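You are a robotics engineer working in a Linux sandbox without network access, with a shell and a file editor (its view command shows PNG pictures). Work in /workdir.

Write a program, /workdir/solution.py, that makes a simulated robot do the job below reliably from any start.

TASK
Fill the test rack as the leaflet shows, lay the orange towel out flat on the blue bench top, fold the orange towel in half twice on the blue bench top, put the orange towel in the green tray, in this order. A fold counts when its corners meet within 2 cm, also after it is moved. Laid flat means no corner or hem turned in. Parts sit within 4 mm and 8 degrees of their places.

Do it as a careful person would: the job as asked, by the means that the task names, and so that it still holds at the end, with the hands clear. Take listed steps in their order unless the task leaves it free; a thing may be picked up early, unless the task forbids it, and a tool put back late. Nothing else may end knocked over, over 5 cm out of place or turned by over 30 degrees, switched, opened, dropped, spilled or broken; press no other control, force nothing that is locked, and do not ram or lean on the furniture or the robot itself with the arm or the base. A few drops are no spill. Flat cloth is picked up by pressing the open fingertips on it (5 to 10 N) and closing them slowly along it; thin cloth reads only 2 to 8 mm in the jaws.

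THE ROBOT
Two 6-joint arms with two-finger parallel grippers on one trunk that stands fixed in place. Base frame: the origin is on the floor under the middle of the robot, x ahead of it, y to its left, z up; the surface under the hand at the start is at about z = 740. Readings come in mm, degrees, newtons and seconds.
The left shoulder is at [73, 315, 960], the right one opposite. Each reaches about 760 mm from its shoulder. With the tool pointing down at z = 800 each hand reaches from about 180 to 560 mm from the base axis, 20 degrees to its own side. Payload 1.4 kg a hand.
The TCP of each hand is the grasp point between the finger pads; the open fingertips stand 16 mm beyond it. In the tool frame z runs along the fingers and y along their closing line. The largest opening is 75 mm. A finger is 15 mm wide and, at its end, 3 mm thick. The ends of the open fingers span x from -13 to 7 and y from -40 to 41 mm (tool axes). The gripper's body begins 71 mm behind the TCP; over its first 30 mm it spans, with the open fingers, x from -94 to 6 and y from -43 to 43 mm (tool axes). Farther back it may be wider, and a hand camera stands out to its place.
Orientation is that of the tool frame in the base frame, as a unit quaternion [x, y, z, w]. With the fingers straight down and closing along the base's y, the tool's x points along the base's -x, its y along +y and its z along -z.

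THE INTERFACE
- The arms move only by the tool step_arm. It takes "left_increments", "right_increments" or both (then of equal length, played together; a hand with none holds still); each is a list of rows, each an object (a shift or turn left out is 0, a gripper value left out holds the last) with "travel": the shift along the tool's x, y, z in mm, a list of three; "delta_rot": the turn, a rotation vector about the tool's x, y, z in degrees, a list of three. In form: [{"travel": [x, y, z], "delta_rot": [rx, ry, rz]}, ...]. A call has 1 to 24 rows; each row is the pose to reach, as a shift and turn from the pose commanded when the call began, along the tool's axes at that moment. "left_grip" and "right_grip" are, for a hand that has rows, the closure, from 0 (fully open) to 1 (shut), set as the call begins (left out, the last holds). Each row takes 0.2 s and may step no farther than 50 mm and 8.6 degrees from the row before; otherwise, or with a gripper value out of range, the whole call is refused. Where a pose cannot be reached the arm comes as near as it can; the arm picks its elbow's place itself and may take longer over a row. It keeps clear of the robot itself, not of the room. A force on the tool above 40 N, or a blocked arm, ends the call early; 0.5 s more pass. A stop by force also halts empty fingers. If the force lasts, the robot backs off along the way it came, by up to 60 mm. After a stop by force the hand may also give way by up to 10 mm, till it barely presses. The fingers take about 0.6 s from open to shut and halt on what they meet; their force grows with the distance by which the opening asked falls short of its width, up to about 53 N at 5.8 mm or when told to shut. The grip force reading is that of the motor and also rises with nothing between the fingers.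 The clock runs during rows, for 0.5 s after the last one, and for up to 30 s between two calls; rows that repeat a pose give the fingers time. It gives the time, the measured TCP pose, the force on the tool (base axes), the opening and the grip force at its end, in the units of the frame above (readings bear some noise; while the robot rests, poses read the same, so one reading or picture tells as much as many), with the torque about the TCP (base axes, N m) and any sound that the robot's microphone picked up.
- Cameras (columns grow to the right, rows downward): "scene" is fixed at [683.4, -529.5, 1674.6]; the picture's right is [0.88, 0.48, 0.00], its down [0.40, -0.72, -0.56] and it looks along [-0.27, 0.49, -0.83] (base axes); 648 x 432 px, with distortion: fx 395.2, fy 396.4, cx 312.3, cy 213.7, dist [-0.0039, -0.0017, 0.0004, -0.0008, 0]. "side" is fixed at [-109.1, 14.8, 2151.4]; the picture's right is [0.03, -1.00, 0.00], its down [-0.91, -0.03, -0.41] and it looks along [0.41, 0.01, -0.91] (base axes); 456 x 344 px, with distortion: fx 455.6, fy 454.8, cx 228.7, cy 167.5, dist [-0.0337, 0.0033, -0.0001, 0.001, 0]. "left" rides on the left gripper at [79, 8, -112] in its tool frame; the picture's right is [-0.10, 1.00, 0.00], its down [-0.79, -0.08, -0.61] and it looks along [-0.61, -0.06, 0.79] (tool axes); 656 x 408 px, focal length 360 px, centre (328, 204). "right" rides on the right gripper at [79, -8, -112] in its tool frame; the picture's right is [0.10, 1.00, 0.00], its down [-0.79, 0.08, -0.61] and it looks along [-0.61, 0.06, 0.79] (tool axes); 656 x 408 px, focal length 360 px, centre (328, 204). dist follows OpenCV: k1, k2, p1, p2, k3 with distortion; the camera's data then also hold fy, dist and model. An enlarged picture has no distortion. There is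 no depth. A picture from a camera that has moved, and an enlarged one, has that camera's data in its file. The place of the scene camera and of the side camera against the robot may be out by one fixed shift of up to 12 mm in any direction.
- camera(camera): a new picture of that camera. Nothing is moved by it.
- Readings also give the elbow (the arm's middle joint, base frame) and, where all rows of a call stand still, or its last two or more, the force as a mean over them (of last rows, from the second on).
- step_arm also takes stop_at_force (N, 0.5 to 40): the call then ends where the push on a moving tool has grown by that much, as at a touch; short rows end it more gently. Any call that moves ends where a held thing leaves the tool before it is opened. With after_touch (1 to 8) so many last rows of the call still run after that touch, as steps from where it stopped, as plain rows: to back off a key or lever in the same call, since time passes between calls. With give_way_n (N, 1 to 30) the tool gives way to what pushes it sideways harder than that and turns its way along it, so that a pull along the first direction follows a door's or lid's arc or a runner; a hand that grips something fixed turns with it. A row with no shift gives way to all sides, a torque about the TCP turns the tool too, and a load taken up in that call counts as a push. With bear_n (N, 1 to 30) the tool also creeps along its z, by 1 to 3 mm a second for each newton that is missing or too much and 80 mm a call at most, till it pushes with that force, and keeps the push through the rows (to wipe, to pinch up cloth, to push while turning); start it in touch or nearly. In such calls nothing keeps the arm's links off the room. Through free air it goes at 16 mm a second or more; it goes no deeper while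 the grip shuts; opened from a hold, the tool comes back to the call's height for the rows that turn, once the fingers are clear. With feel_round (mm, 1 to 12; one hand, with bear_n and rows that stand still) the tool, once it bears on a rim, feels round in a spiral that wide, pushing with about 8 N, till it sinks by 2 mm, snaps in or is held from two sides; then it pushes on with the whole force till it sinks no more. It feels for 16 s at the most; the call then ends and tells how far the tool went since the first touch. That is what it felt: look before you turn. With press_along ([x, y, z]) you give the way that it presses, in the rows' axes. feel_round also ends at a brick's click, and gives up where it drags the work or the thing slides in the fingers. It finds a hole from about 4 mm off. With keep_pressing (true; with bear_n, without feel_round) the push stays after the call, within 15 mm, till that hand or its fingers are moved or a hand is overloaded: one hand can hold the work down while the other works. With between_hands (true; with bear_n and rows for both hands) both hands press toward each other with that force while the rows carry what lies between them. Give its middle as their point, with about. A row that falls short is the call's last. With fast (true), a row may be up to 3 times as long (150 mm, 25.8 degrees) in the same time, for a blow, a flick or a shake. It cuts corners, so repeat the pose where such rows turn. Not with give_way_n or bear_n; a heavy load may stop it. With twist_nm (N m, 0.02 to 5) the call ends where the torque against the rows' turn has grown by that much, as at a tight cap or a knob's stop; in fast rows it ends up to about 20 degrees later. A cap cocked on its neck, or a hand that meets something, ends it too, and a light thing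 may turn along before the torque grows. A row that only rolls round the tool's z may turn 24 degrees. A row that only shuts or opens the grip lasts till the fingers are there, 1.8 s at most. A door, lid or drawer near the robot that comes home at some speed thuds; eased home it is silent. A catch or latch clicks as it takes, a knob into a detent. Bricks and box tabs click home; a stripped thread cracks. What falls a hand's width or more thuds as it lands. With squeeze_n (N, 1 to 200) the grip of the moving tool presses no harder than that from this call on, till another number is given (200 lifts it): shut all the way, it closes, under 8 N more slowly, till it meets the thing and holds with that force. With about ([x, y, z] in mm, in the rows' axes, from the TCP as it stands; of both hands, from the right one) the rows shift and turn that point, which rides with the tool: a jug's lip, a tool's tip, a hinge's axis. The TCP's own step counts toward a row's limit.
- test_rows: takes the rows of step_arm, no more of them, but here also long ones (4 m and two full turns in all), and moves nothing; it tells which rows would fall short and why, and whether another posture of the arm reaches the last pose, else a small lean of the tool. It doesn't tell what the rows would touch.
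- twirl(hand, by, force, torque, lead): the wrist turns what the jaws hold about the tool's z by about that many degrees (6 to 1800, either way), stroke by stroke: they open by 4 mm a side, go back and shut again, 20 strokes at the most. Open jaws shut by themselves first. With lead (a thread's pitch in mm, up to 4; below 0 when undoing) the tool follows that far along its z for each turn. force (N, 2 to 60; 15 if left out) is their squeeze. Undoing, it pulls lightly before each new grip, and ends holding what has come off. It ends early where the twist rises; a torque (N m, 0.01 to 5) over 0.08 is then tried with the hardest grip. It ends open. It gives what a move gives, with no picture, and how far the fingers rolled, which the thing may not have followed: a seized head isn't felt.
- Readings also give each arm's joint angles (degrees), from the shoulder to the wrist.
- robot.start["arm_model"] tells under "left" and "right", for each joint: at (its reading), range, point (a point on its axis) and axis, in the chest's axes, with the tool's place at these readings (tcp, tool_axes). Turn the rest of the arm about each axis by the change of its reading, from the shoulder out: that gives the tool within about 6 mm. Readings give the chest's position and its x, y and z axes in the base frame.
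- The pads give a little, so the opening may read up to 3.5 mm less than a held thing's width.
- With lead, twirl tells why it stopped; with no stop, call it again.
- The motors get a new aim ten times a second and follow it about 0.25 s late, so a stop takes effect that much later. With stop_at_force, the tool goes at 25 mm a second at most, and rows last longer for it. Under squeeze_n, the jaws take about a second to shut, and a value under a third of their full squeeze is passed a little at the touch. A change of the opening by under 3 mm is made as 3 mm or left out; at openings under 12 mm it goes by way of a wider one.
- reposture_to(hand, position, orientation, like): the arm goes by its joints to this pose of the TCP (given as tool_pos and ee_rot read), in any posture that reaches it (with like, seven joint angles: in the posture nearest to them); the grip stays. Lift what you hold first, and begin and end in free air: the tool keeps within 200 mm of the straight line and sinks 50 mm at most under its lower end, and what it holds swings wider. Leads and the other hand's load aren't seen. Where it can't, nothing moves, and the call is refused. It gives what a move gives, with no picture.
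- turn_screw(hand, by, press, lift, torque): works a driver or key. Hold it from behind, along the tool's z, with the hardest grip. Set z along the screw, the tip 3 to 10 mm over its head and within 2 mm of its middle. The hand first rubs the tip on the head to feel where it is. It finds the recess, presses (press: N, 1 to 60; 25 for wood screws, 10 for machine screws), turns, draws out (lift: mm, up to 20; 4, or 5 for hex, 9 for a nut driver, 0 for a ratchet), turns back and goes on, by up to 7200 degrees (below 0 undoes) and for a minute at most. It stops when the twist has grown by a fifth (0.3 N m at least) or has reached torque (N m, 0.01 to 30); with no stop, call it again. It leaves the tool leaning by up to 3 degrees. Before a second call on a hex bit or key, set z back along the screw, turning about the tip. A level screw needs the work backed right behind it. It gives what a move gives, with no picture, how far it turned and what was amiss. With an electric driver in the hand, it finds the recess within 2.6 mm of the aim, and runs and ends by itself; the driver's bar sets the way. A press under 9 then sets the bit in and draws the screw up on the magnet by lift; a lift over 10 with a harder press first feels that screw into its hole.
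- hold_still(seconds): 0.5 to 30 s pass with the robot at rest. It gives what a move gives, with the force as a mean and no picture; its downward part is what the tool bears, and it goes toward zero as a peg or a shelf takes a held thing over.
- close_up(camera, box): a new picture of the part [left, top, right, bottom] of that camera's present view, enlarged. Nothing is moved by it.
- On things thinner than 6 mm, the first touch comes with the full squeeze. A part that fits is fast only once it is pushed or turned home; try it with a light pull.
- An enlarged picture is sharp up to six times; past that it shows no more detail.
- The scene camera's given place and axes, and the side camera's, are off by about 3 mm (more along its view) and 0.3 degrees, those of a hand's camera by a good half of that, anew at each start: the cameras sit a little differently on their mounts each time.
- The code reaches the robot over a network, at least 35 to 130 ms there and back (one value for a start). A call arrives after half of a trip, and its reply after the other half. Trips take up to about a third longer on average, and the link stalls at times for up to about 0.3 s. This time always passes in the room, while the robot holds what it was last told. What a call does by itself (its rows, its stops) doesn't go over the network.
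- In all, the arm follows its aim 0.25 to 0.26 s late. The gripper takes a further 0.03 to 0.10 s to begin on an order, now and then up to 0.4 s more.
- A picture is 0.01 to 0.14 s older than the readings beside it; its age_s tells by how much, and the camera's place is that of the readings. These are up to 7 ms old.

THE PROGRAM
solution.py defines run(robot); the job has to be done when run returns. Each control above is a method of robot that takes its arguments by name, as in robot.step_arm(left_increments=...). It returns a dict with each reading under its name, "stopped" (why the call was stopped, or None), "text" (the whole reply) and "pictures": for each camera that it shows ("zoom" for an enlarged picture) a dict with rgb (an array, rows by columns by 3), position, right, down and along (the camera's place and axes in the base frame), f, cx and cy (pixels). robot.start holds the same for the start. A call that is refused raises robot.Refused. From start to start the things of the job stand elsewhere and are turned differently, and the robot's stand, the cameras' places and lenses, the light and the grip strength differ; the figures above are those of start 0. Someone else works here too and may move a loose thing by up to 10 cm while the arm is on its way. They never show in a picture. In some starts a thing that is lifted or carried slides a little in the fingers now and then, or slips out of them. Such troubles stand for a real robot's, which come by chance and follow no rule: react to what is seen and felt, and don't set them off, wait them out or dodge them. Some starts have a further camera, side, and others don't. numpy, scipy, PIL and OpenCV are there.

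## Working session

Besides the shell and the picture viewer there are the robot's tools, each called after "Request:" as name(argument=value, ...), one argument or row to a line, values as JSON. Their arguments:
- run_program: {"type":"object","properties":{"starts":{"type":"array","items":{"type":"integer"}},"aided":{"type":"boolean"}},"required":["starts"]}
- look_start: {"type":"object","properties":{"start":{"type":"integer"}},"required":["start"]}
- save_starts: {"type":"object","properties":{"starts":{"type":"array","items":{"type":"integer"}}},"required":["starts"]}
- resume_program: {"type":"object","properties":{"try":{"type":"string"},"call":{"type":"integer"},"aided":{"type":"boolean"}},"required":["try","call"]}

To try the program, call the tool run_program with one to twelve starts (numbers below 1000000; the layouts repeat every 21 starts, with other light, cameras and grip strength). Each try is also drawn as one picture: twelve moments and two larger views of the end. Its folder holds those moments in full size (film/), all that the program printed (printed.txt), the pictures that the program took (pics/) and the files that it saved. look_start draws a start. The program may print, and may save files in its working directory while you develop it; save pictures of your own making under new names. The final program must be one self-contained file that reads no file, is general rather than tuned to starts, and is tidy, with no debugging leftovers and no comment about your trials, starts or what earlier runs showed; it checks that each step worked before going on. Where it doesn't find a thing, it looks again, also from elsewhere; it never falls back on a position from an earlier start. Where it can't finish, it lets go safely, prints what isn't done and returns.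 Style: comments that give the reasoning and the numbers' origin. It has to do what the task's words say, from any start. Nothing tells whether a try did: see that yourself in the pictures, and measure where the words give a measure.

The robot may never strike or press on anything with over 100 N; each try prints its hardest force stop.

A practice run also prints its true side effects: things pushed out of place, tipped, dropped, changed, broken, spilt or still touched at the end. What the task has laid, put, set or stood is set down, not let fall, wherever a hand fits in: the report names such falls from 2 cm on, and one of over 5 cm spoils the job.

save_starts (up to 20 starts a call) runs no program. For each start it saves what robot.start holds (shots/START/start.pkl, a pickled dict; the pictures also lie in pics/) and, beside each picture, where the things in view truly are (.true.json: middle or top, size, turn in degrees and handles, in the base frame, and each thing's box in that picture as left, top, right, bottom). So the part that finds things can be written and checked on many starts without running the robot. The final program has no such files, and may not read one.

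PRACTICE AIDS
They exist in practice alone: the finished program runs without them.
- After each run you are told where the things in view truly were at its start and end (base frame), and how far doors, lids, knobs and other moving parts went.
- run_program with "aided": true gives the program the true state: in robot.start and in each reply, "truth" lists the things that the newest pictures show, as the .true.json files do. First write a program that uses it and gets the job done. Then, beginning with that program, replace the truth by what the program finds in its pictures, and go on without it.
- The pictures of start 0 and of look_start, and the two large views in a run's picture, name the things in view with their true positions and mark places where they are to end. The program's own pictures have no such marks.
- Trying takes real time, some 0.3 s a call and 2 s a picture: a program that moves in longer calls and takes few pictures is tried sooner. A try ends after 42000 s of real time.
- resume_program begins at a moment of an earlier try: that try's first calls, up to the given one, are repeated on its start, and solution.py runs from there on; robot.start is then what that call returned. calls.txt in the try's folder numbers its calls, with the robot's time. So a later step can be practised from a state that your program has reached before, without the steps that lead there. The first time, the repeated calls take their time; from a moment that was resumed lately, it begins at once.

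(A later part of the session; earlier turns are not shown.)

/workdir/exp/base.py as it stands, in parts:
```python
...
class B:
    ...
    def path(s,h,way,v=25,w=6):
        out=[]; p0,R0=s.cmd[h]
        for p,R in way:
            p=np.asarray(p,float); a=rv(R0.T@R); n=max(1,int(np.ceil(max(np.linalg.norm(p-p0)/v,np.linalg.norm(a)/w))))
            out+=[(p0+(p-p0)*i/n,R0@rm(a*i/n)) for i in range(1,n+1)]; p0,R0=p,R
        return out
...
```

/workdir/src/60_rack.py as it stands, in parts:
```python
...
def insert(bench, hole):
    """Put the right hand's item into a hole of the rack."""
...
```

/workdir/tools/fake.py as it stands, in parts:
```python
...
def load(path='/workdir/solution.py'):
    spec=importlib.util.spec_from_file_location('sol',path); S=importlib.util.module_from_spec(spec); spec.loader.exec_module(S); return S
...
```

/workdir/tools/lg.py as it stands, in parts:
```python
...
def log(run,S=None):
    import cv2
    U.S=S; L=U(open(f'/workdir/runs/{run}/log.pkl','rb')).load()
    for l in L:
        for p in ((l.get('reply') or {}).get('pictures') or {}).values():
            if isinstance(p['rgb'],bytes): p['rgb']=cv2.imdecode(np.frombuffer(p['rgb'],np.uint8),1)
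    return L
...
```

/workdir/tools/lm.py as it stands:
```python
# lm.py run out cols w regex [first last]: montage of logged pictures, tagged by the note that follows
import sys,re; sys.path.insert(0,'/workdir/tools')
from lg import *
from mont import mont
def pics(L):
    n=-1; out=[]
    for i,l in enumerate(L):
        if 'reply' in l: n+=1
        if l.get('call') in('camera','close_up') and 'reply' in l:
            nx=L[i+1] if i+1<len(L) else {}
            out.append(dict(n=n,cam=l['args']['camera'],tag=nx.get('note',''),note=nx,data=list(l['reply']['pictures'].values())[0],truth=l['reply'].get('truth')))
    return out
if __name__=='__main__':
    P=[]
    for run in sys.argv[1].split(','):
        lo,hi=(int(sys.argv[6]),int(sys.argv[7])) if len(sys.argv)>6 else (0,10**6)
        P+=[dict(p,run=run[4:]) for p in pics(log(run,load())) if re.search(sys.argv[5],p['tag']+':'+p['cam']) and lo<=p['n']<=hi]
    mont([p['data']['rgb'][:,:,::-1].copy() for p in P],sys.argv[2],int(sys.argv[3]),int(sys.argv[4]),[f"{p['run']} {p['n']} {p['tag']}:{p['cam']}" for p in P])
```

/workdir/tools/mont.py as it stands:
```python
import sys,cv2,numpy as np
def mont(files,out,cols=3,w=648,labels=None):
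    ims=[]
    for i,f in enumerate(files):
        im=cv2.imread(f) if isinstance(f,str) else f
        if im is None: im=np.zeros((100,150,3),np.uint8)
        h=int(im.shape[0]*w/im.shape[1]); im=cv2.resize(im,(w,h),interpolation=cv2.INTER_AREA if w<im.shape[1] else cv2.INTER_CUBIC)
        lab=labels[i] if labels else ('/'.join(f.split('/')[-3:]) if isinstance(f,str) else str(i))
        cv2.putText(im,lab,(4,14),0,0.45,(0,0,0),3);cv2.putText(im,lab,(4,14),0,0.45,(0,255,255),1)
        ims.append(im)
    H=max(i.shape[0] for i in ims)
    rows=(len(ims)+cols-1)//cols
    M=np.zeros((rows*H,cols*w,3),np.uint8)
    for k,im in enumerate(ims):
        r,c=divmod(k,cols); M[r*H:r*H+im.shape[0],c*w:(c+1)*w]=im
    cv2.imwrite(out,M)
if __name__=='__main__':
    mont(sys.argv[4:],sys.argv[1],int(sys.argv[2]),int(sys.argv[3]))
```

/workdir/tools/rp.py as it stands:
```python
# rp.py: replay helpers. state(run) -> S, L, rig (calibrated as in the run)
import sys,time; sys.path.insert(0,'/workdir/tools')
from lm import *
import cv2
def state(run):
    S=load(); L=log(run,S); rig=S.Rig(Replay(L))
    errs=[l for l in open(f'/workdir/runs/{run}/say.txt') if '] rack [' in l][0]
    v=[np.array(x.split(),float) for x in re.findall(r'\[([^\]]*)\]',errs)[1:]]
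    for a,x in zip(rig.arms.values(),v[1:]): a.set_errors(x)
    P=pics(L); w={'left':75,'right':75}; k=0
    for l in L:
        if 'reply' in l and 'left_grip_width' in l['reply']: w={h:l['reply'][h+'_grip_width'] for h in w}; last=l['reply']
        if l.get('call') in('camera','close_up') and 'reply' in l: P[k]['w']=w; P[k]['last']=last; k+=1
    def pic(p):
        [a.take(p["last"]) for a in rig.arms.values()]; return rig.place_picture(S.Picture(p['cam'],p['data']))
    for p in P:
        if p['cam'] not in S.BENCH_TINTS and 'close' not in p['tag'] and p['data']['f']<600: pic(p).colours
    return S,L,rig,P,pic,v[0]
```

```bash
cd /workdir; for s in 105 106 107 108 110 115 121 124; do echo "== $s"; grep -E "OPEN|REFINE|TROUBLE|RECT flat|lay |CHECK" runs/017_start$s/say.txt | sed -e 's/RECT flat \[[^]]*\]//' | cut -c1-90 | awk '{printf "%s | ", $0} /area/ {print ""}'; echo; done; cat tools/e2.py
```

```text
== 105
[73 151s] CHECKPOINT racked | [81 164s] OPEN  | [123 252s] lay 273 | [141 282s]  2 [268.7 384.4] area 0.804 true [364 261 288 255] 0.78 | 
[141 282s] OPEN  | [183 367s] lay 279 | [198 392s]  -1 [285.4 381. ] area 0.811 true [380 262 282 252] 0.79 | 
[198 392s] OPEN  | [234 465s] TROUBLE the hem that lies open ends at neither hand | [249 493s]  3 [245.2 425.6] area 0.574 true [375 263 287 231] 0.55 | 
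[249 493s] OPEN  | [283 563s] TROUBLE the hem that lies open ends at neither hand | [298 591s]  4 [236.5 419.8] area 0.764 true [361 117 392 194] 0.74 | 
[298 591s] REFINE [-1. -0. -0.] | [314 629s] lay 330 | [331 660s]  0 [293. 401.] area 0.991 true [397 279 367 264] 0.96 | 
[331 660s] CHECKPOINT flat | [361 719s] CHECKPOINT fold1 | [380 756s] CHECKPOINT fold2 | 
== 106
[71 146s] CHECKPOINT racked | [79 160s] OPEN  | [120 250s] TROUBLE the right hand has caught both flaps | [134 281s]  -4 [216.4 386.4] area 0.521 true [334 131 317 194] 0.51 | 
[134 281s] REFINE [1. 0. 0.] | [151 324s] lay 376 | [166 356s]  20 [228.5 399.6] area 0.565 true [355 153 293 179] 0.57 | 
[166 356s] OPEN  | [199 426s] TROUBLE the hem that lies open ends at neither hand | [214 457s]  9 [240.3 406.7] area 0.709 true [390  71 389 209] 0.7 | 
[214 457s] REFINE [-1. -0. -0.] | [230 499s] lay 322 | [247 532s]  0 [267. 401.] area 0.81 true [391 231 361 262] 0.81 | 
[247 532s] REFINE [1. 0. 0.] | [262 571s] lay 334 | [279 608s]  -6 [288.3 398.9] area 0.974 true [382 273 395 267] 0.97 | 
[279 608s] CHECKPOINT flat | [308 669s] CHECKPOINT fold1 | [329 712s] CHECKPOINT fold2 | 
== 107
[73 158s] CHECKPOINT racked | [81 173s] OPEN  | [126 266s] lay 264 | [142 295s]  -2 [287.2 359. ] area 0.866 true [353 275 284 253] 0.85 | 
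[142 295s] OPEN  | [177 366s] TROUBLE the hem that lies open ends at neither hand | [192 395s]  24 [277. 406.] area 0.665 true [388 153 366 268] 0.65 | 
[192 395s] REFINE [-1. -0. -0.] | [208 435s] lay 332 | [223 463s]  0 [286.1 403.1] area 0.991 true [383 274 395 269] 0.98 | 
[223 463s] CHECKPOINT flat | [252 522s] CHECKPOINT fold1 | [259 538s] TROUBLE the left hand does not catch the folded towel | [272 561s] OPEN  | [290 601s] TROUBLE the right hand can't get at the towel's corner | [303 628s]  -5 [182.8 383.5] area 0.418 true [267  45 306  31] 0.41 | 
[303 628s] OPEN  | [337 696s] TROUBLE the hem that lies open ends at neither hand | [351 724s]  3 [239.4 472.1] area 0.617 true [379 266 344 270] 0.6 | 
[351 724s] OPEN  | [394 812s] lay 328 | [409 840s]  0 [285. 401.] area 0.997 true [388 239 388 272] 0.99 | 

== 108
[73 156s] CHECKPOINT racked | [83 174s] OPEN  | [126 269s] lay 284 | [142 300s]  0 [281.1 382.4] area 0.933 true [370 274 345 262] 0.91 | 
[142 300s] REFINE [-1. -0. -0.] | [157 338s] lay 304 | [173 370s]  0 [285. 399.] area 0.993 true [395 274 387 266] 0.99 | 
[173 370s] CHECKPOINT flat | [199 416s] TROUBLE a move ended early: out of reach | [215 442s] OPEN  | [259 535s] lay 328 | [270 551s] TROUBLE a move ended early: out of reach | [286 584s] OPEN  | [308 639s] TROUBLE a move ended early: stopped in row 9 (right hand): the held thing left  | [326 679s]  -8 [191.2 302.4] area 0.39 true [269 145 136  18] 0.38 | 
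[326 679s] OPEN  | [374 786s] TROUBLE the right hand has caught both flaps | [390 817s]  2 [228.8 434. ] area 0.598 true [374 228 325  78] 0.58 | 

== 110
[72 151s] CHECKPOINT racked | [80 164s] OPEN  | [97 205s] TROUBLE the towel has not unfolded as it hung | [110 231s]  -7 [170.9 319. ] area 0.345 true [181  41 254 141] 0.33 | 
[110 231s] OPEN  | [152 318s] TROUBLE the hem that lies open ends at neither hand | [169 354s]  -4 [231.4 452.2] area 0.589 true [372 209 390 237] 0.58 | 
[169 354s] REFINE [-1. -0. -0.] | [190 406s] lay 308 | [207 438s]  0 [281. 395.] area 0.861 true [392 278 327 151] 0.83 | 
[207 438s] REFINE [-1. -0. -0.] | [224 479s] lay 331 | [239 504s]  -3 [279.  396.6] area 0.893 true [390 274 345 161] 0.85 | 
[239 504s] REFINE [-1. -0. -0.] | [256 548s] lay 338 | [273 580s]  -3 [284.9 408.2] area 0.969 true [383 275 371 208] 0.95 | 
[273 580s] OPEN  | [319 677s] lay 345 | [336 709s]  0 [287. 409.] area 1.015 true [388 271 399 277] 0.99 | 
[336 709s] CHECKPOINT flat | [365 764s] CHECKPOINT fold1 | [372 782s] TROUBLE the left hand does not catch the folded towel | 
== 115
[80 171s] CHECKPOINT racked | [88 185s] OPEN  | [130 276s] lay 283 | [146 304s]  2 [284.  399.8] area 0.962 true [396 261 368 268] 0.95 | 
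[146 304s] CHECKPOINT flat | [175 360s] CHECKPOINT fold1 | [195 398s] CHECKPOINT fold2 | [206 426s] TROUBLE a move ended early: stopped in row 1 (right hand): the force on the too | [219 451s] OPEN  | [235 492s] TROUBLE the towel has not unfolded as it hung | [248 518s]  5 [164.9 235.8] area 0.253 true [ 50 108 132  31] 0.25 | 
[248 518s] OPEN  | [280 593s] TROUBLE no corner of the towel lay free | [294 619s]  9 [160.3 233.1] area 0.256 true [37 30 87 80] 0.25 | 
[294 619s] OPEN  | [328 700s] TROUBLE no corner of the towel lay free | [340 719s]  -36 [164.9 210.9] area 0.24 true [33 24 46 44] 0.23 | 
[340 719s] OPEN  | [375 806s] TROUBLE no corner of the towel lay free | [387 825s]  5 [134.7 348.8] area 0.338 true [259  70 293  67] 0.32 | 

== 121
[76 162s] CHECKPOINT racked | [86 178s] OPEN  | [128 266s] lay 286 | [144 294s]  0 [283. 375.] area 0.862 true [368 269 367 223] 0.86 | 
[144 294s] OPEN  | [182 374s] TROUBLE the hem that lies open ends at neither hand | [196 401s]  0 [221. 487.] area 0.62 true [381 259 381 271] 0.61 | 
[196 401s] REFINE [-1. -0. -0.] | [213 443s] lay 314 | [229 470s]  -1 [282.8 397.8] area 0.93 true [352 198 381 276] 0.91 | 
[229 470s] REFINE [-1. -0. -0.] | [249 517s] lay 333 | [266 547s]  1 [287.7 401.7] area 0.987 true [398 259 387 272] 0.97 | 
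[266 547s] CHECKPOINT flat | [295 602s] CHECKPOINT fold1 | [314 639s] CHECKPOINT fold2 | [321 652s] OPEN  | [365 744s] lay 329 | [382 775s]  -1 [287.4 406.4] area 1.01 true [398 271 389 271] 0.98 | 
[382 775s] CHECKPOINT flat | [411 830s] CHECKPOINT fold1 | [418 848s] TROUBLE the left hand does not catch the folded towel | 
== 124
[82 171s] CHECKPOINT racked | [92 193s] OPEN  | [128 267s] TROUBLE the hem that lies open ends at neither hand | [144 300s]  1 [220.1 425.3] area 0.519 true [366 239 276 203] 0.51 | 
[144 300s] OPEN  | [188 390s] lay 332 | [203 417s]  -2 [204.5 393.2] area 0.448 true [362 129 202 254] 0.45 | 
[203 417s] OPEN  | [250 515s] lay 325 | [265 541s]  2 [287.7 399.2] area 0.993 true [385 271 397 267] 0.98 | 
[265 541s] CHECKPOINT flat | [294 598s] CHECKPOINT fold1 | [301 615s] TROUBLE the left hand does not catch the folded towel | [315 644s] OPEN  | [349 713s] TROUBLE the hem that lies open ends at neither hand | [362 739s]  -3 [132.7 395.1] area 0.383 true [366  34 380  23] 0.37 | 

# e2.py run starts tagregex lo cols w [hi]: crops round the towel with the true corners
import sys; sys.path.insert(0,'/workdir/tools')
from rp import *
ims=[];lab=[]
for s in sys.argv[2].split(','):
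    s,*r=s.split(':'); lo,hi=(list(map(int,r))+[10**6])[:2] if r else (0,10**6)
    run=sys.argv[1]+'_start'+s; S,L,rig,P,pic,_=state(run)
    for p in P:
        if not(lo<=p['n']<=hi and re.search(sys.argv[3],p['tag']+':'+p['cam'])): continue
        t=[t for t in p['truth'] or [] if t['name']=='orange towel']; q=pic(p)
        m=S.largest_patch(q.colours['orange']>0); ys,xs=np.nonzero(m)
        if not len(ys): continue
        c=np.array([xs.min()+xs.max(),ys.min()+ys.max()])/2; h=max(np.ptp(xs),np.ptp(ys))*.6+8; k=200/h
        im=cv2.warpAffine(q.rgb[:,:,::-1],np.array([[k,0,200-k*c[0]],[0,k,200-k*c[1]]]),(400,400),flags=cv2.INTER_CUBIC)
        for i,x in enumerate(q.project(np.array(t[0]['own_corners'])) if t else []):
            xy=tuple(np.int32((x-c)*k+200).tolist()); cv2.circle(im,xy,2,(255,0,255),-1); cv2.putText(im,str(i),xy,0,.5,(255,255,255))
        ims.append(im); lab.append(f"{s} {p['n']} {p['tag']}")
mont(ims,'v/p.png',int(sys.argv[4]),int(sys.argv[5]),lab)
```

```bash
cd /workdir; python3 tools/e2.py 017 105,106,107,108,109,110,112,115:0:150,119,121,124 'snap-flat' 8 240
```

```text
(no output)
```

View /workdir/v/p.png

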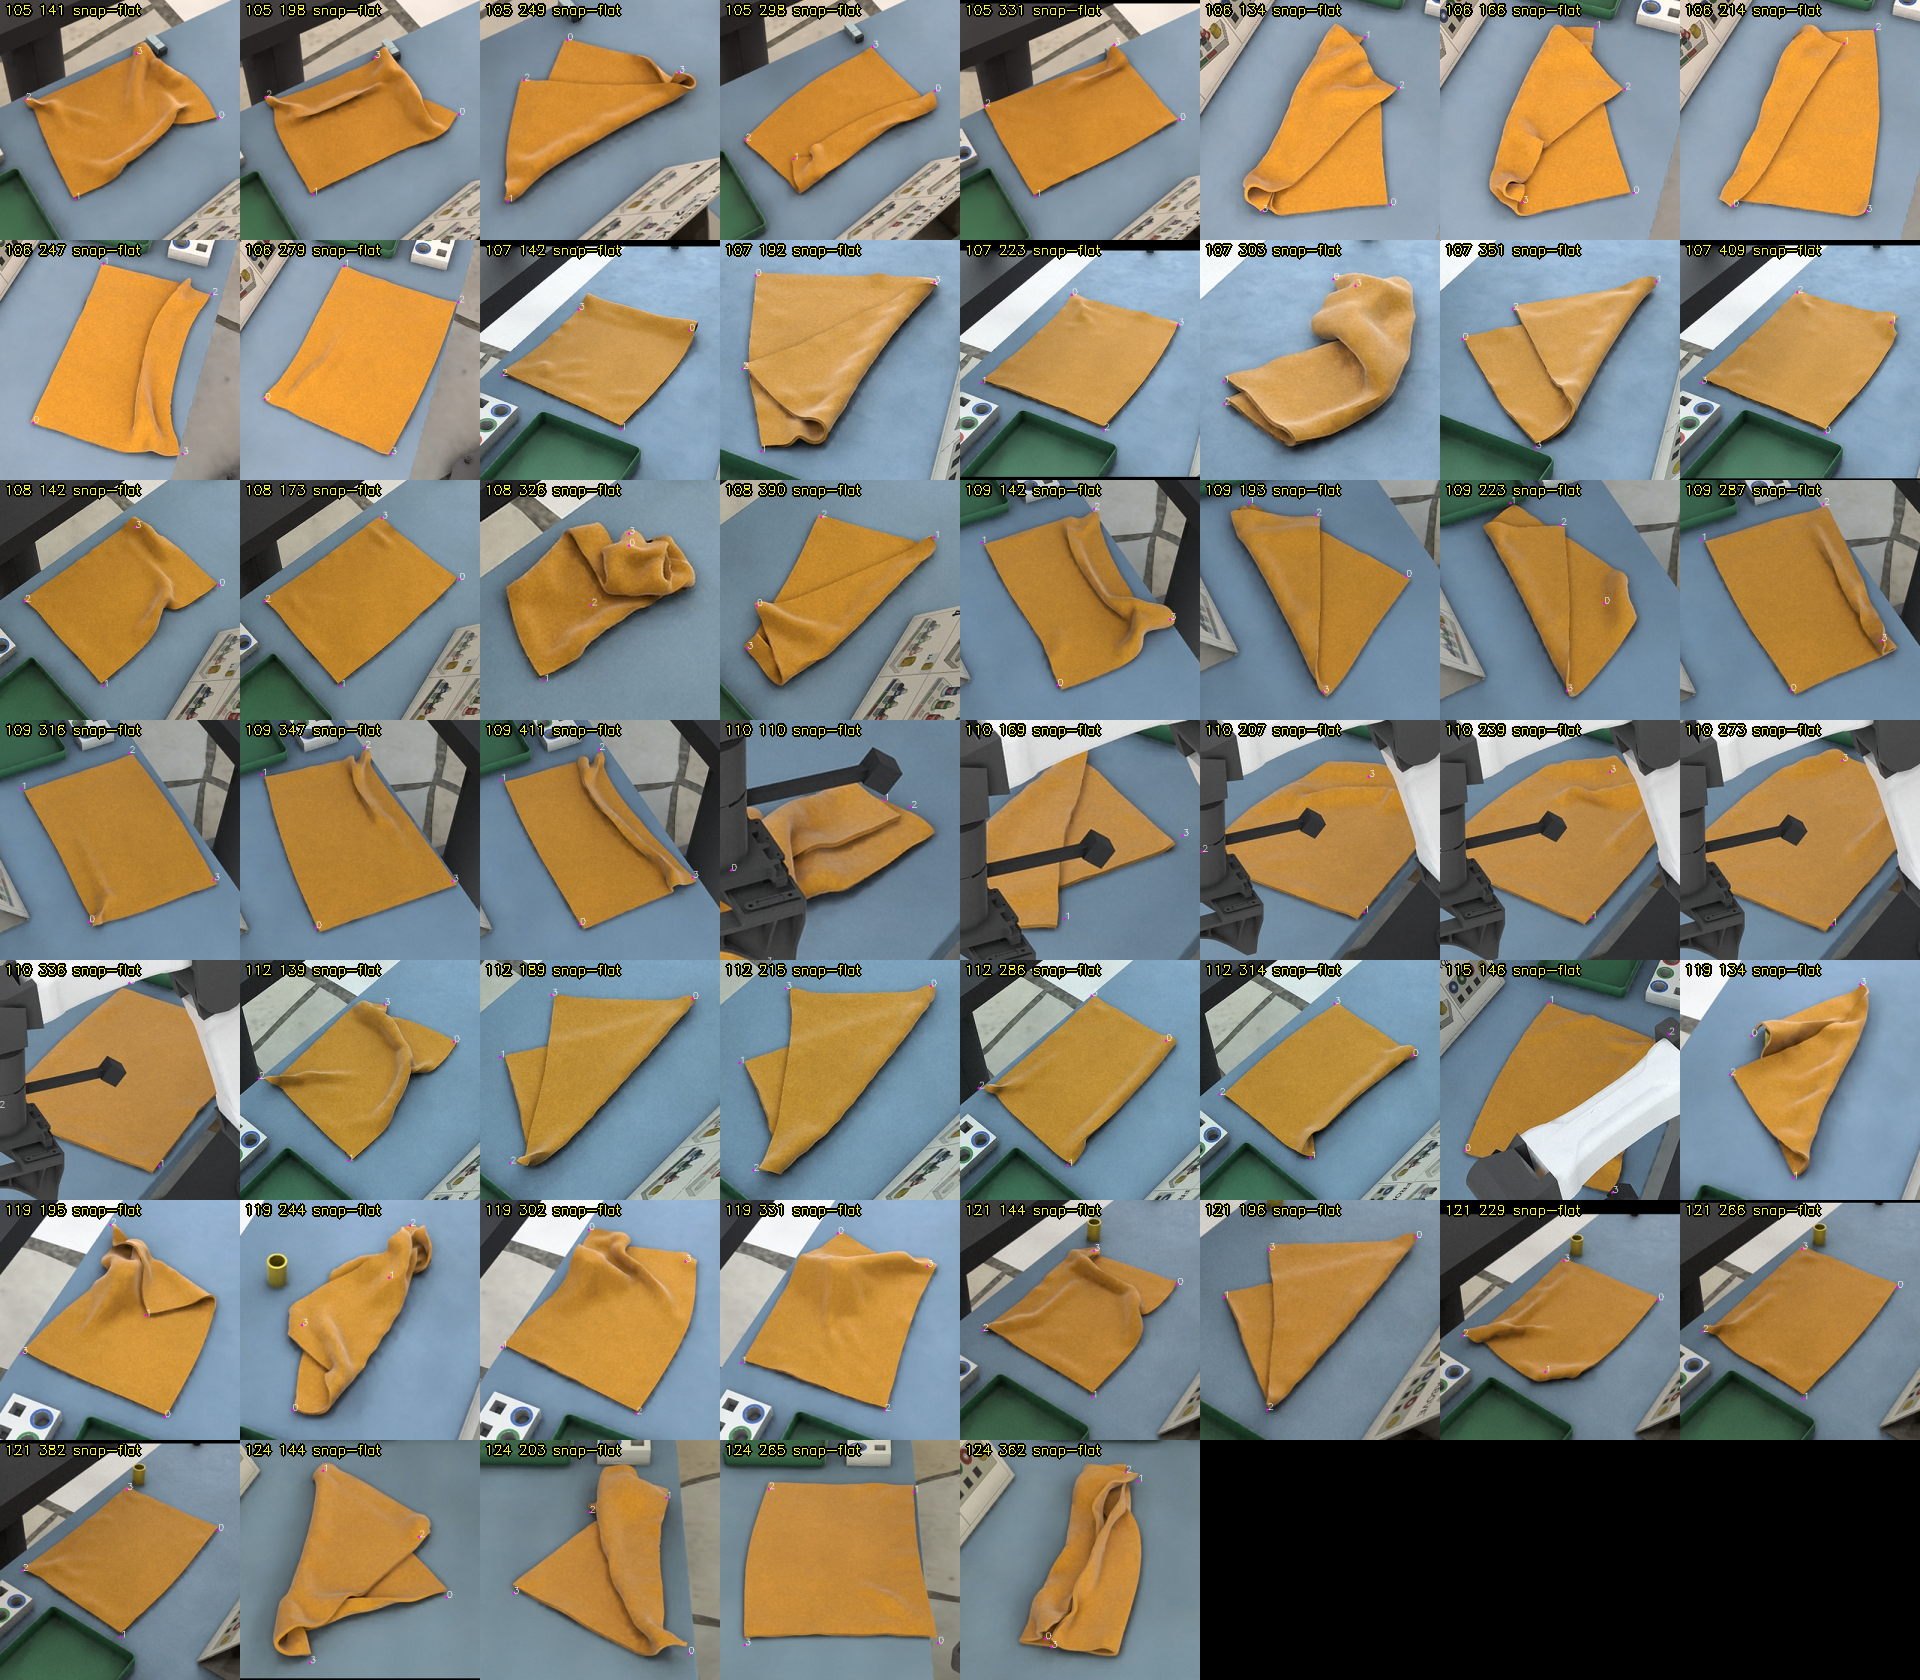

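```bash
cd /workdir; cat src/50_bench.py | sed -n 1,355p
```

```text
# ---------------------------------------------------------------- the bench

CELL = 5.0
CELLS = grid((100, 1100), (-750, 950), CELL)    # the map covers more than the arms reach
PARKED = {hand: (np.array([230.0, 560 * side, 1000]), tool_axes(55 * side)) for hand, side in SIDE.items()}
RACK_BOX = np.array([[*-RACK_HALF, BENCH_Z - RACK_TOP], [*RACK_HALF, 0]])
RACK_CORNERS = flat(RACK_HALF * [(-1, -1), (-1, 1), (1, 1), (1, -1)], 0)
TRAY_HALF, TRAY_TOP = np.array([100.0, 125.0]), BENCH_Z + 30    # measured in pictures
LEAFLET_HEIGHT, LEAFLET_SLOPE = 275.0, 0.2   # it stands like a tent, its front leaning back


def cell_of(points):
    index = np.rint((np.asarray(points)[..., :2] - CELLS[0, 0]) / CELL).astype(int)
    return tuple(np.moveaxis(np.clip(index, 0, np.array(CELLS.shape[:2]) - 1), -1, 0))


def largest_patch(mask):
    labels, count = ndimage.label(mask)
    return labels == np.bincount(labels.ravel(), minlength=2)[1:].argmax() + 1


def on_map(picture, colour, z=BENCH_Z):
    """The cells at which a picture shows this colour, at the height z."""
    points = flat(CELLS, z)
    return (sample(picture.colours[colour], picture.project(points)) > 0.5) & picture.sees(points)


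@functools.cache
def viewpoints(hand):
    """Poses above the bench from which a hand may look at it."""
    poses = [(at_height(shoulder(hand) + radius * rot_z(swing_angle)[:, 0], z), tool_axes(swing_angle + roll, lean))
             for swing_angle in SIDE[hand] * np.arange(-70, 51, 12) for radius in (230, 300, 370, 440, 510)
             for z in (900, 960, 1020, 1090) for roll in range(-90, 91, 30) for lean in (0, 15, 30, 45)]
    poses = [pose for pose in poses if within_range(joints_for(hand, pose), 6) and joints_for(hand, pose)[1] > -25]
    return np.array([pose[0] for pose in poses]), np.array([pose[1] for pose in poses])


class Bench:
    """What is known of the things on the bench, and moves that keep off them."""

    def __init__(self, rig):
        self.rig = rig
        self.rack = None
        self.items = []         # standing loose
        self.racked = {}        # by their holes, with their poses in the rack's frame
        self.tray = None        # the pose of its middle, half its sides, the thickness of its wall
        # The pose of the middle of the leaflet's front foot, and half its width.
        # Until the far part of the bench has been seen, all of it counts as taken.
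        self.leaflet = (np.array([570, 0, BENCH_Z]), np.eye(3)), 900
        self.blue, self.green, self.towel = np.zeros((3,) + CELLS.shape[:2], bool)

    # -- looking

    @property
    def top(self):
        """The cells of the bench top: the hull of the blue that has been seen."""
        cells = np.argwhere(largest_patch(ndimage.binary_opening(self.blue, iterations=3)))
        top = np.zeros(self.blue.shape, np.uint8)
        return cv2.fillConvexPoly(top, cv2.convexHull(np.int32(cells[:, ::-1])), 1) > 0

    def note_furniture(self, picture):
        """Add a picture to the maps of the bench, the tray and the towel."""
        self.blue |= on_map(picture, "bench")
        self.green |= on_map(picture, "green", BENCH_Z + 3) & on_map(picture, "green", TRAY_TOP - 3)
        self.towel = (self.towel | on_map(picture, "orange")) & ~on_map(picture, "bench")
        if self.green.sum() * CELL ** 2 > 10000:
            cells = CELLS[largest_patch(self.green)]
            self.tray = (flat(cells.min(0) + cells.max(0), 2 * BENCH_Z) / 2, np.eye(3)), np.ptp(cells, axis=0) / 2 + CELL, np.inf

    def tray_distance(self, points):
        pose, half, wall = self.tray
        beside = abs(placed(inverse(pose), points)[..., :2]) - half
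        beside = np.maximum(norm(np.maximum(beside, 0)), -beside.max(-1) - wall)
        return np.hypot(beside, np.maximum(points[..., 2] - TRAY_TOP, 0))

    def place_leaflet(self):
        """The leaflet stands on the largest part of the top that no picture shows bare."""
        covered = self.top & ~ndimage.binary_opening(self.blue) & ~ndimage.binary_dilation(self.towel | self.green)
        covered = largest_patch(ndimage.binary_opening(covered & (CELLS[..., 0] > 450), iterations=5))
        if covered.any():
            front = CELLS[covered.argmax(0), range(covered.shape[1])][covered.any(0)]
            axes = rot_z(-np.degrees(np.arctan(np.median(np.divide(*(front[10:] - front[:-10]).T)))))
            local = flat(CELLS[covered]) @ axes
            foot = local[local[:, 0] < local[:, 0].min() + 100]
            low, high = foot.min(0) - CELL, foot.max(0) + CELL
            self.leaflet = (axes @ [low[0], (low[1] + high[1]) / 2, BENCH_Z], axes), (high[1] - low[1]) / 2 + 10

    def leaflet_distance(self, points):
        local = placed(inverse(self.leaflet[0]), points)
        local[..., 0] -= LEAFLET_SLOPE * np.maximum(local[..., 2], 0)
        return box_distance(local, np.array([[0, -self.leaflet[1], -99], [999, self.leaflet[1], LEAFLET_HEIGHT]]))

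    def note_items(self, picture):
        """Bring the list of loose items up to date; returns those in this picture."""
        near = (norm(flat(CELLS) - picture.pose[0]) < 2.0 * (picture.pose[0][2] - BENCH_Z)) & picture.sees(flat(CELLS, 775))
        near &= ndimage.binary_dilation(self.top, iterations=2)
        if not near.any():
            return []
        found = find_items(picture, grid(*zip(CELLS[near].min(0), CELLS[near].max(0) + CELL), 2.5))
        found = [item for item in found if near[cell_of(item.place)]
                 and box_distance(placed(inverse(self.rack), item.place), RACK_BOX) > 5]

        def stale(old):
            axis = old.place + np.outer([0.5, 0.9], old.kind.height * UP)
            gone = (sample(picture.colours["bench"], picture.project([axis])) > 0.5) & picture.sees(axis[None])
            return gone.all() or any(norm(new.place - old.place) < 18 or old.kind is new.kind is not VIAL
                                     for new in found)

        self.items = [old for old in self.items if not stale(old)] + found
        return found

    def views(self, hand, points, farthest, flattest):
        """For each of the hand's viewpoints, which of the points it shows from
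        no farther than `farthest` and no flatter than the angle `flattest`."""
        arm, (places, axes) = self.rig.arms[hand], viewpoints(hand)
        rays = points - (places + axes @ arm.true_mount[0])[:, None]
        pixels = arm.view.project(rays @ (axes @ arm.true_mount[1]), (np.zeros(3), np.eye(3)))
        return (arm.view.shows(pixels, 15) & (sample(arm.view.hidden, pixels) == 0) & (norm(rays) < farthest)
                & (-unit(rays)[..., 2] > np.sin(np.radians(flattest))))

    def go_to_view(self, hand, scores):
        """Go to the best of the hand's viewpoints that is clear; returns its number."""
        places, axes = viewpoints(hand)
        for best in np.argsort(-scores)[:min(400, (scores > 0).sum())]:
            pose = places[best], axes[best]
            if self.rig.arms[hand].reaches(pose, 2) and self.room(hand, pose) > 35:
                self.travel(hand, pose, MAX_OPENING)
                return best
        return None

    def scan(self, hand, points, farthest, flattest, count):
        """Pictures from up to `count` viewpoints that between them show the points."""
        seen, wanted = self.views(hand, points, farthest, flattest), np.ones(len(points))
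        for _ in range(count):
            distance = norm(viewpoints(hand)[0] - self.rig.arms[hand].goal[0])
            best = self.go_to_view(hand, seen @ wanted - 1.5 - distance / 100)
            if best is None:
                return
            yield self.rig.look(hand)
            wanted[seen[best]] *= 0.15      # a thing at the picture's border may have been missed

    def survey(self, hand, done):
        """Look over the part of the bench within the hand's reach, view by
        view, until done() or all has been seen."""
        within = (norm(CELLS - shoulder(hand)[:2]) < 640) & (CELLS[..., 1] * SIDE[hand] > -60)
        points = flat(CELLS[::6, ::6][(self.top & within)[::6, ::6]], BENCH_Z + 30)
        for picture in self.scan(hand, points, 560, 42, 8):
            note("survey")  # DEV
            self.note_furniture(picture)
            self.note_items(picture)
            if done():
                return

    def find(self, kind):
        """The items of a kind, nearest the rack first; they are searched for if none is known."""
        def known():
            return [item for item in self.items if item.kind is kind]

        for hand in ("left", "right", "left"):
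            if not known():
                self.park(OTHER[hand])
                self.survey(hand, known)
        if not known():
            raise Trouble(f"no {kind.name} is to be seen")
        return sorted(known(), key=lambda item: norm(item.place - self.rack[0]))

    def see_rack(self, picture, rack=None):
        """The rack's pose as a hand's picture shows it, or None if it is not
        about where it is expected."""
        rack, view, held = rack or self.rack, picture.copy(), self.rig.arms[picture.camera].held
        frames = [(rack, item) for item in self.racked.values()]
        for frame, item in frames + ([] if held is None else [(self.rig.arms[picture.camera].pose, held)]):
            for part in item.kind.parts:
                view.hide(placed(compose(frame, item.pose), part), 0.5)
        rack, good = fit_rack(view, rack, (6, 3, 1.2), (6, 6, 2, 0.4, 0.4, 1))
        seen = view.sees(placed(rack, [RACK_POINTS])).sum()
        say("  rack", good.sum(), seen, rack[0] - self.rack[0])  # DEV
        return rack if good.sum() > max(25, 0.45 * seen) else None

    def shows_home(self, picture, rack, hole):
        """Whether the picture shows the top of a racked item where it belongs,
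        by its outline and its colour; over an empty hole each is half right at most."""
        kind, pose = self.racked[hole].kind, compose(rack, self.racked[hole].pose)
        pose, quality = fit_item(picture, kind.top, pose, [1.5, 1.5, 0.5, 0, 0, 0], (3, 2, 1))
        colour, (marks, _) = next(iter(kind.marks.items()))
        marks = placed((pose[0], rot_z(heading(picture.pose[0] - pose[0]))), [m for m in marks if m[2] > 30])
        marked = sample(picture.colours[colour], picture.project([marks])).mean()
        say("racked", kind.name, round(quality, 2), round(marked, 2))  # DEV
        return quality + 0.5 * marked > 0.88

    def review_rack(self):
        """Look at the rack from above, since it may have been moved, and strike
        off the items that two pictures do not show home in it."""
        self.park("left")
        around = placed(self.rack, np.concatenate([RACK_CORNERS * size for size in ([1, 1, 1], [3.5, 1, 1], [1, 2.1, 1])]))
        shown = self.views("right", around, 600, 45).sum(1).astype(float)
        doubted, looks = list(self.racked), 0
        for _ in range(5):
            best = self.go_to_view("right", shown)
            if best is None:
                break
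            shown[norm(viewpoints("right")[0] - viewpoints("right")[0][best]) < 80] = 0
            picture = self.rig.look("right")
            note("review")  # DEV
            guess = self.rack
            for reach, turn_reach, step in ((130, 40, 4), (15, 6, 2)):
                _, guess = match_rack(picture, *(guess[0][:2, None] + [-reach, reach]),
                                      heading(guess[1][:, 0]) + np.linspace(-turn_reach, turn_reach, 11), step)
            rack = self.see_rack(picture, guess)
            if rack is not None:
                self.rack = flat(rack[0], RACK_TOP), rot_z(heading(rack[1][:, 0]))
                self.note_furniture(picture)
                self.note_items(picture)
                doubted, looks = [hole for hole in doubted if not self.shows_home(picture, rack, hole)], looks + 1
                if not doubted or looks == 2:
                    self.racked = {hole: item for hole, item in self.racked.items() if hole not in doubted}
                    return
        raise Trouble("the rack is not to be seen")

    # -- moving

    def distance(self, points, skip=None):
        """How near the points come to the things on the bench."""
        near = [self.leaflet_distance(points)]
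        if self.tray is not None:
            near.append(self.tray_distance(points))
        if self.rack is not None:
            in_rack = placed(inverse(self.rack), points)
            near += [box_distance(in_rack, RACK_BOX) + 15] + [item.distance(in_rack) for item in self.racked.values()]
        near += [item.distance(points) for item in self.items
                 if item is not skip and norm(item.place[:2] - points[0, :2]) < 250]
        return np.min(near)

    def room(self, hand, pose, opening=MAX_OPENING, skip=None):
        """The hand's distance from all that it must not touch.  The robot
        keeps it off its own body by the readings, so these count too."""
        points = hand_points(opening)
        as_read = placed(forward(hand, self.rig.arms[hand].reading_for(pose)), points)
        points = placed(pose, points)
        return min(self.distance(points, skip), points[:, 2].min() - BENCH_Z + 10,
                   body_distance(hand, np.concatenate([points, as_read])).min() - 8,
                   arms_apart({hand: pose, OTHER[hand]: self.rig.arms[OTHER[hand]].goal}) - 10)

    def travel(self, hand, goal, opening=None):
        """Go up, across and down to the goal, as low as keeps the hand and its
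        item well clear of things; what slips out then has not far to fall."""
        arm = self.rig.arms[hand]
        start, width = arm.goal, round(max(arm.width, opening or 0))
        heap = BENCH_Z + 80 * ndimage.binary_dilation(self.towel & self.top, iterations=3) if self.blue.any() else None

        load = [] if arm.held is None else [placed(arm.held.pose, arm.held.kind.parts[0])]

        def room(pose):
            points = placed(pose, np.concatenate(load + [hand_points(width)]))
            above = np.inf if heap is None else (points[:, 2] - heap[cell_of(points)]).min() + 8
            return min(self.room(hand, pose, width), self.distance(points), above)

        best = -np.inf, None
        for floor in np.arange(min(start[0][2], goal[0][2]), 1031, 15):
            ends = [(at_height(point, max(point[2], floor)), axes) for point, axes in (start, goal)]
            across = [ends[0]] + swing(hand, *ends)
            dense = [blend(a, b, part) for a, b in zip(across, across[1:]) for part in (0.33, 0.67, 1)]
            least = min(map(room, dense)) if all(arm.reaches(pose, -4) for pose in across) else -1
            if least > best[0] + 1:
                best = least, across
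            if least > 20:
                break
        path = [start]
        for pose in best[1] + [goal]:
            if norm(pose[0] - path[-1][0]) + norm(turn_of(pose[1] @ path[-1][1].T)) > 0.01:
                path += line(path[-1], pose, 48)
        grip = {} if opening is None else {f"{hand}_grip": 1 - opening / MAX_OPENING}
        self.rig.play({hand: eased(path)[1:] if len(path) > 1 else path}, not arm.astray, **grip)
        if arm.astray:
            self.rig.jump(hand, goal)

    def park(self, hand):
        if norm(self.rig.arms[hand].goal[0] - PARKED[hand][0]) > 40:
            self.travel(hand, PARKED[hand])

    # -- getting ready

    def find_rack(self):
        """Look for the rack with the fixed cameras, then with the hands."""
        def pictures():
            yield from map(self.rig.look, self.rig.fixed)
            for hand in ("right", "left"):
                self.park(OTHER[hand])
                points = grid((200, 560), (-20, 520), 30).reshape(-1, 2) * [1, SIDE[hand]]
                yield from self.scan(hand, flat(points, RACK_TOP), 600, 35, 6)

        for picture in pictures():
            _, rack = match_rack(picture, (180, 700), (-650, 650), range(0, 360, 12), 5)
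            closer = self.rig.look(picture.camera, placed(rack, RACK_CORNERS * 2))
            for turned in (0, 180):     # from afar its two ends look much alike
                guess = rack[0], rot_z(turned) @ rack[1]
                score, guess = match_rack(closer, *(rack[0][:2, None] + [-30, 30]),
                                          heading(guess[1][:, 0]) + np.arange(-9, 10, 3), 2.5)
                if score > 0.6:
                    return guess
        raise Trouble("the rack is nowhere to be seen")

    def get_ready(self):
        """Find the rack, calibrate on it and map the bench."""
        rig = self.rig
        for hand in SIDE:
            rig.jump(hand, PARKED[hand])
        self.rack = self.find_rack()
        sightings, fingertips, pictures = [], [], []

        def keep(picture):
            pictures.append(picture)
            if picture.camera in SIDE:
                tips = find_fingertips(picture, picture.project(FINGERTIPS, rig.arms[picture.camera].mount))
                fingertips.extend([] if tips is None else [(picture, tips)])

        def sight(camera):
            whole = rig.look(camera)
            keep(whole)
            small = whole.pixel_size(self.rack[0]) > 1.2
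            sighting = sight_rack(rig.look(camera, placed(self.rack, RACK_CORNERS * [3, 1.8, 0])) if small else whole,
                                  self.rack)
            note("rack", ok=sighting is not None)  # DEV
            if sighting is not None:
                sightings.append(sighting)
                self.rack = calibrate(rig, self.rack, sightings, fingertips)
            return sighting is not None

        for hand in SIDE:
            keep(Picture(hand, rig.robot.start["pictures"][hand]))
        for camera in rig.fixed:
            sight(camera)
        for hand in ("right", "left"):
            self.park(OTHER[hand])
            shown = self.views(hand, placed(self.rack, RACK_CORNERS * 1.1), 680, 27).all(1)
            postures = np.array([joints_for(hand, pose) for pose in zip(*viewpoints(hand))])
            # Postures far apart tell the joints' offsets from each other.
            novelty, count = 1000 - norm(viewpoints(hand)[0] - self.rack[0]), 0
            for _ in range(8):
                best = self.go_to_view(hand, shown * novelty)
                count += best is not None and sight(hand)
                if best is None or count == 4:
                    break
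                novelty = np.minimum(novelty, norm((postures - postures[best]) * [1, 1, 1, 1, 1, 0.6]))
            if count < 2:
                raise Trouble(f"the {hand} hand's camera does not make out the rack")
            if not any(picture.camera == hand for picture, _ in fingertips):
                # They stand out against the bare bench beside the rack.
                self.travel(hand, (flat(self.rack[0] + [0, 160, 0], BENCH_Z + 150), tool_axes(-30 * SIDE[hand])))
                keep(rig.look(hand))
                self.rack = calibrate(rig, self.rack, sightings, fingertips)
        for picture in pictures[len(SIDE):] + pictures[:len(SIDE)]:
            self.note_furniture(rig.place_picture(picture))
```

```bash
cd /workdir; cat > /tmp/a.py <<'E'
import sys,pickle,numpy as np
np.set_printoptions(precision=0,suppress=True,linewidth=200)
sys.path.insert(0,'/workdir/tools')
from lm import *
S=load()
def show(run,lo,hi):
    L=log(run,S); n=-1
    for l in L:
        if 'reply' in l: n+=1
        if lo<=n<=hi and 'call' in l:
            a=l['args']; r=l.get('reply',{})
            s={k:(len(v) if 'incre' in k else np.round(v,2).tolist() if k in('position','like') else v) for k,v in a.items() if k not in('orientation','box')}
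            print(n,l['call'],s,l.get('refused',''),*[(h[0],np.array(r[h+'_tool_pos']),np.array(r[h+'_joint angles'])) for h in('left','right') if h+'_tool_pos' in r and (h+'_increments' in a or a.get('hand')==h)], r.get('stopped') or '', [t for t in r.get('text','').split('\n') if 'reach' in t or 'meet' in t])
show('017_start108',193,200); print(); show('017_start108',266,271); print(); show('017_start118',149,157)
E
python3 /tmp/a.py | cut -c1-420
```

```text
193 camera {'camera': 'scene'}   []
194 camera {'camera': 'side'}   []
195 step_arm {'left_increments': 19, 'left_grip': 0.0}  ('l', array([310.4, 131.5, 961.7]), array([30.4, 14.3,  0. , 92.5, 72.3, 90. , 25.2]))  []
196 camera {'camera': 'left'}   []
197 step_arm {'left_increments': 8, 'left_grip': 0.0}  ('l', array([219.9,  43.2, 962.7]), array([54.4, 14.7,  0. , 91.9, 72.8, 89.9, 25.6]))  []
198 camera {'camera': 'left'}   []
199 step_arm {'left_increments': 20}  ('l', array([237.8,  54.6, 965.4]), array([50.6, 14.8,  0. , 91. , 73.5, 90.1, 24.9]))  ['left hand out of reach, approached as far as the arm can: row 1 (row 1: the arm would meet the other arm; short by 19.0 mm and 2.0 degrees)']
200 reposture_to {'hand': 'left', 'position': [238.77, 53.42, 984.31], 'like': [50.56, 13.65, 0.0, 87.96, 76.12, 89.99, 24.91]}  ('l', array([238.4,  53. , 975.2]), array([50.7, 14.7,  0. , 88.8, 75.3, 90.1, 24.8]))  []

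266 camera {'camera': 'scene'}   []
267 camera {'camera': 'side'}   []
268 step_arm {'left_increments': 8, 'left_grip': 0.0}  ('l', array([287.8, 259.2, 961.6]), array([ 18.7,  -4.3,   0. , 112.8,  70.5,  89.7, -52.2]))  []
269 camera {'camera': 'left'}   []
270 step_arm {'left_increments': 12, 'left_grip': 0.0}  ('l', array([ 360.6,  124.9, 1011.5]), array([ 31.4,  14.3,   0. ,  80.5,  71.9,  89.6, -10.9]))  ['left hand out of reach, approached as far as the arm can: row 7 (row 7: the arm would meet the other arm; short by 11.0 mm and 2.0 degrees)']
271 reposture_to {'hand': 'left', 'position': [362.27, 123.88, 1020.3], 'like': [31.4, 15.77, 0.0, 76.5, 75.0, 89.59, -10.93]}  ('l', array([ 362.5,  123.5, 1022.3]), array([ 31.3,  14.9,   0. ,  77.2,  74.1,  89.5, -10.4]))  []

149 camera {'camera': 'side'}   []
150 step_arm {'left_increments': 9, 'left_grip': 0.0}  ('l', array([356.8, 306.5, 957.5]), array([  0.7,  12. ,   0. ,  95.9,  69.7,  86.9, -25.7]))  []
151 camera {'camera': 'left'}   []
152 step_arm {'left_increments': 12, 'left_grip': 0.0}  ('l', array([266.9, 401.1, 959.5]), array([-17.3, -10. ,   0. , 117.9,  69.9,  87.2, -79.6]))  []
153 camera {'camera': 'left'}   []
154 step_arm {'left_increments': 20, 'left_grip': 0.0}  ('l', array([ 282.9,  257. , 1021.3]), array([  8.9, -14.7,   0. , 107.3,  72.1,  94.4,  28.1]))  ['left hand out of reach, approached as far as the arm can: row 19 (row 19: the arm would meet the other arm; short by 4.0 mm and 2.0 degrees)']
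154 reposture_to {'hand': 'left', 'position': [291.85, 253.64, 1023.69], 'like': [9.7, -13.51, 0.0, 105.91, 71.48, 95.41, 30.62]} it found no way there; nothing moved  []
155 reposture_to {'hand': 'left', 'position': [284.8, 256.7, 1032.26], 'like': [8.96, -13.26, 0.0, 103.58, 74.9, 94.45, 28.12]}  ('l', array([ 285. ,  256.8, 1030. ]), array([  8.9, -14. ,   0. , 104.7,  73.8,  94.4,  28.1]))  []
156 step_arm {'left_increments': 2, 'left_grip': 0.0, 'squeeze_n': 200}  ('l', array([ 283.3,  257.3, 1029.8]), array([  8.8, -13.8,   0. , 104.7,  74.3,  94.4,  28.1]))  []
157 step_arm {'left_increments': 5}  ('l', array([ 283.4,  257.3, 1029.9]), array([  8.8, -13.8,   0. , 104.6,  74.3,  94.4,  28.1]))  []
```

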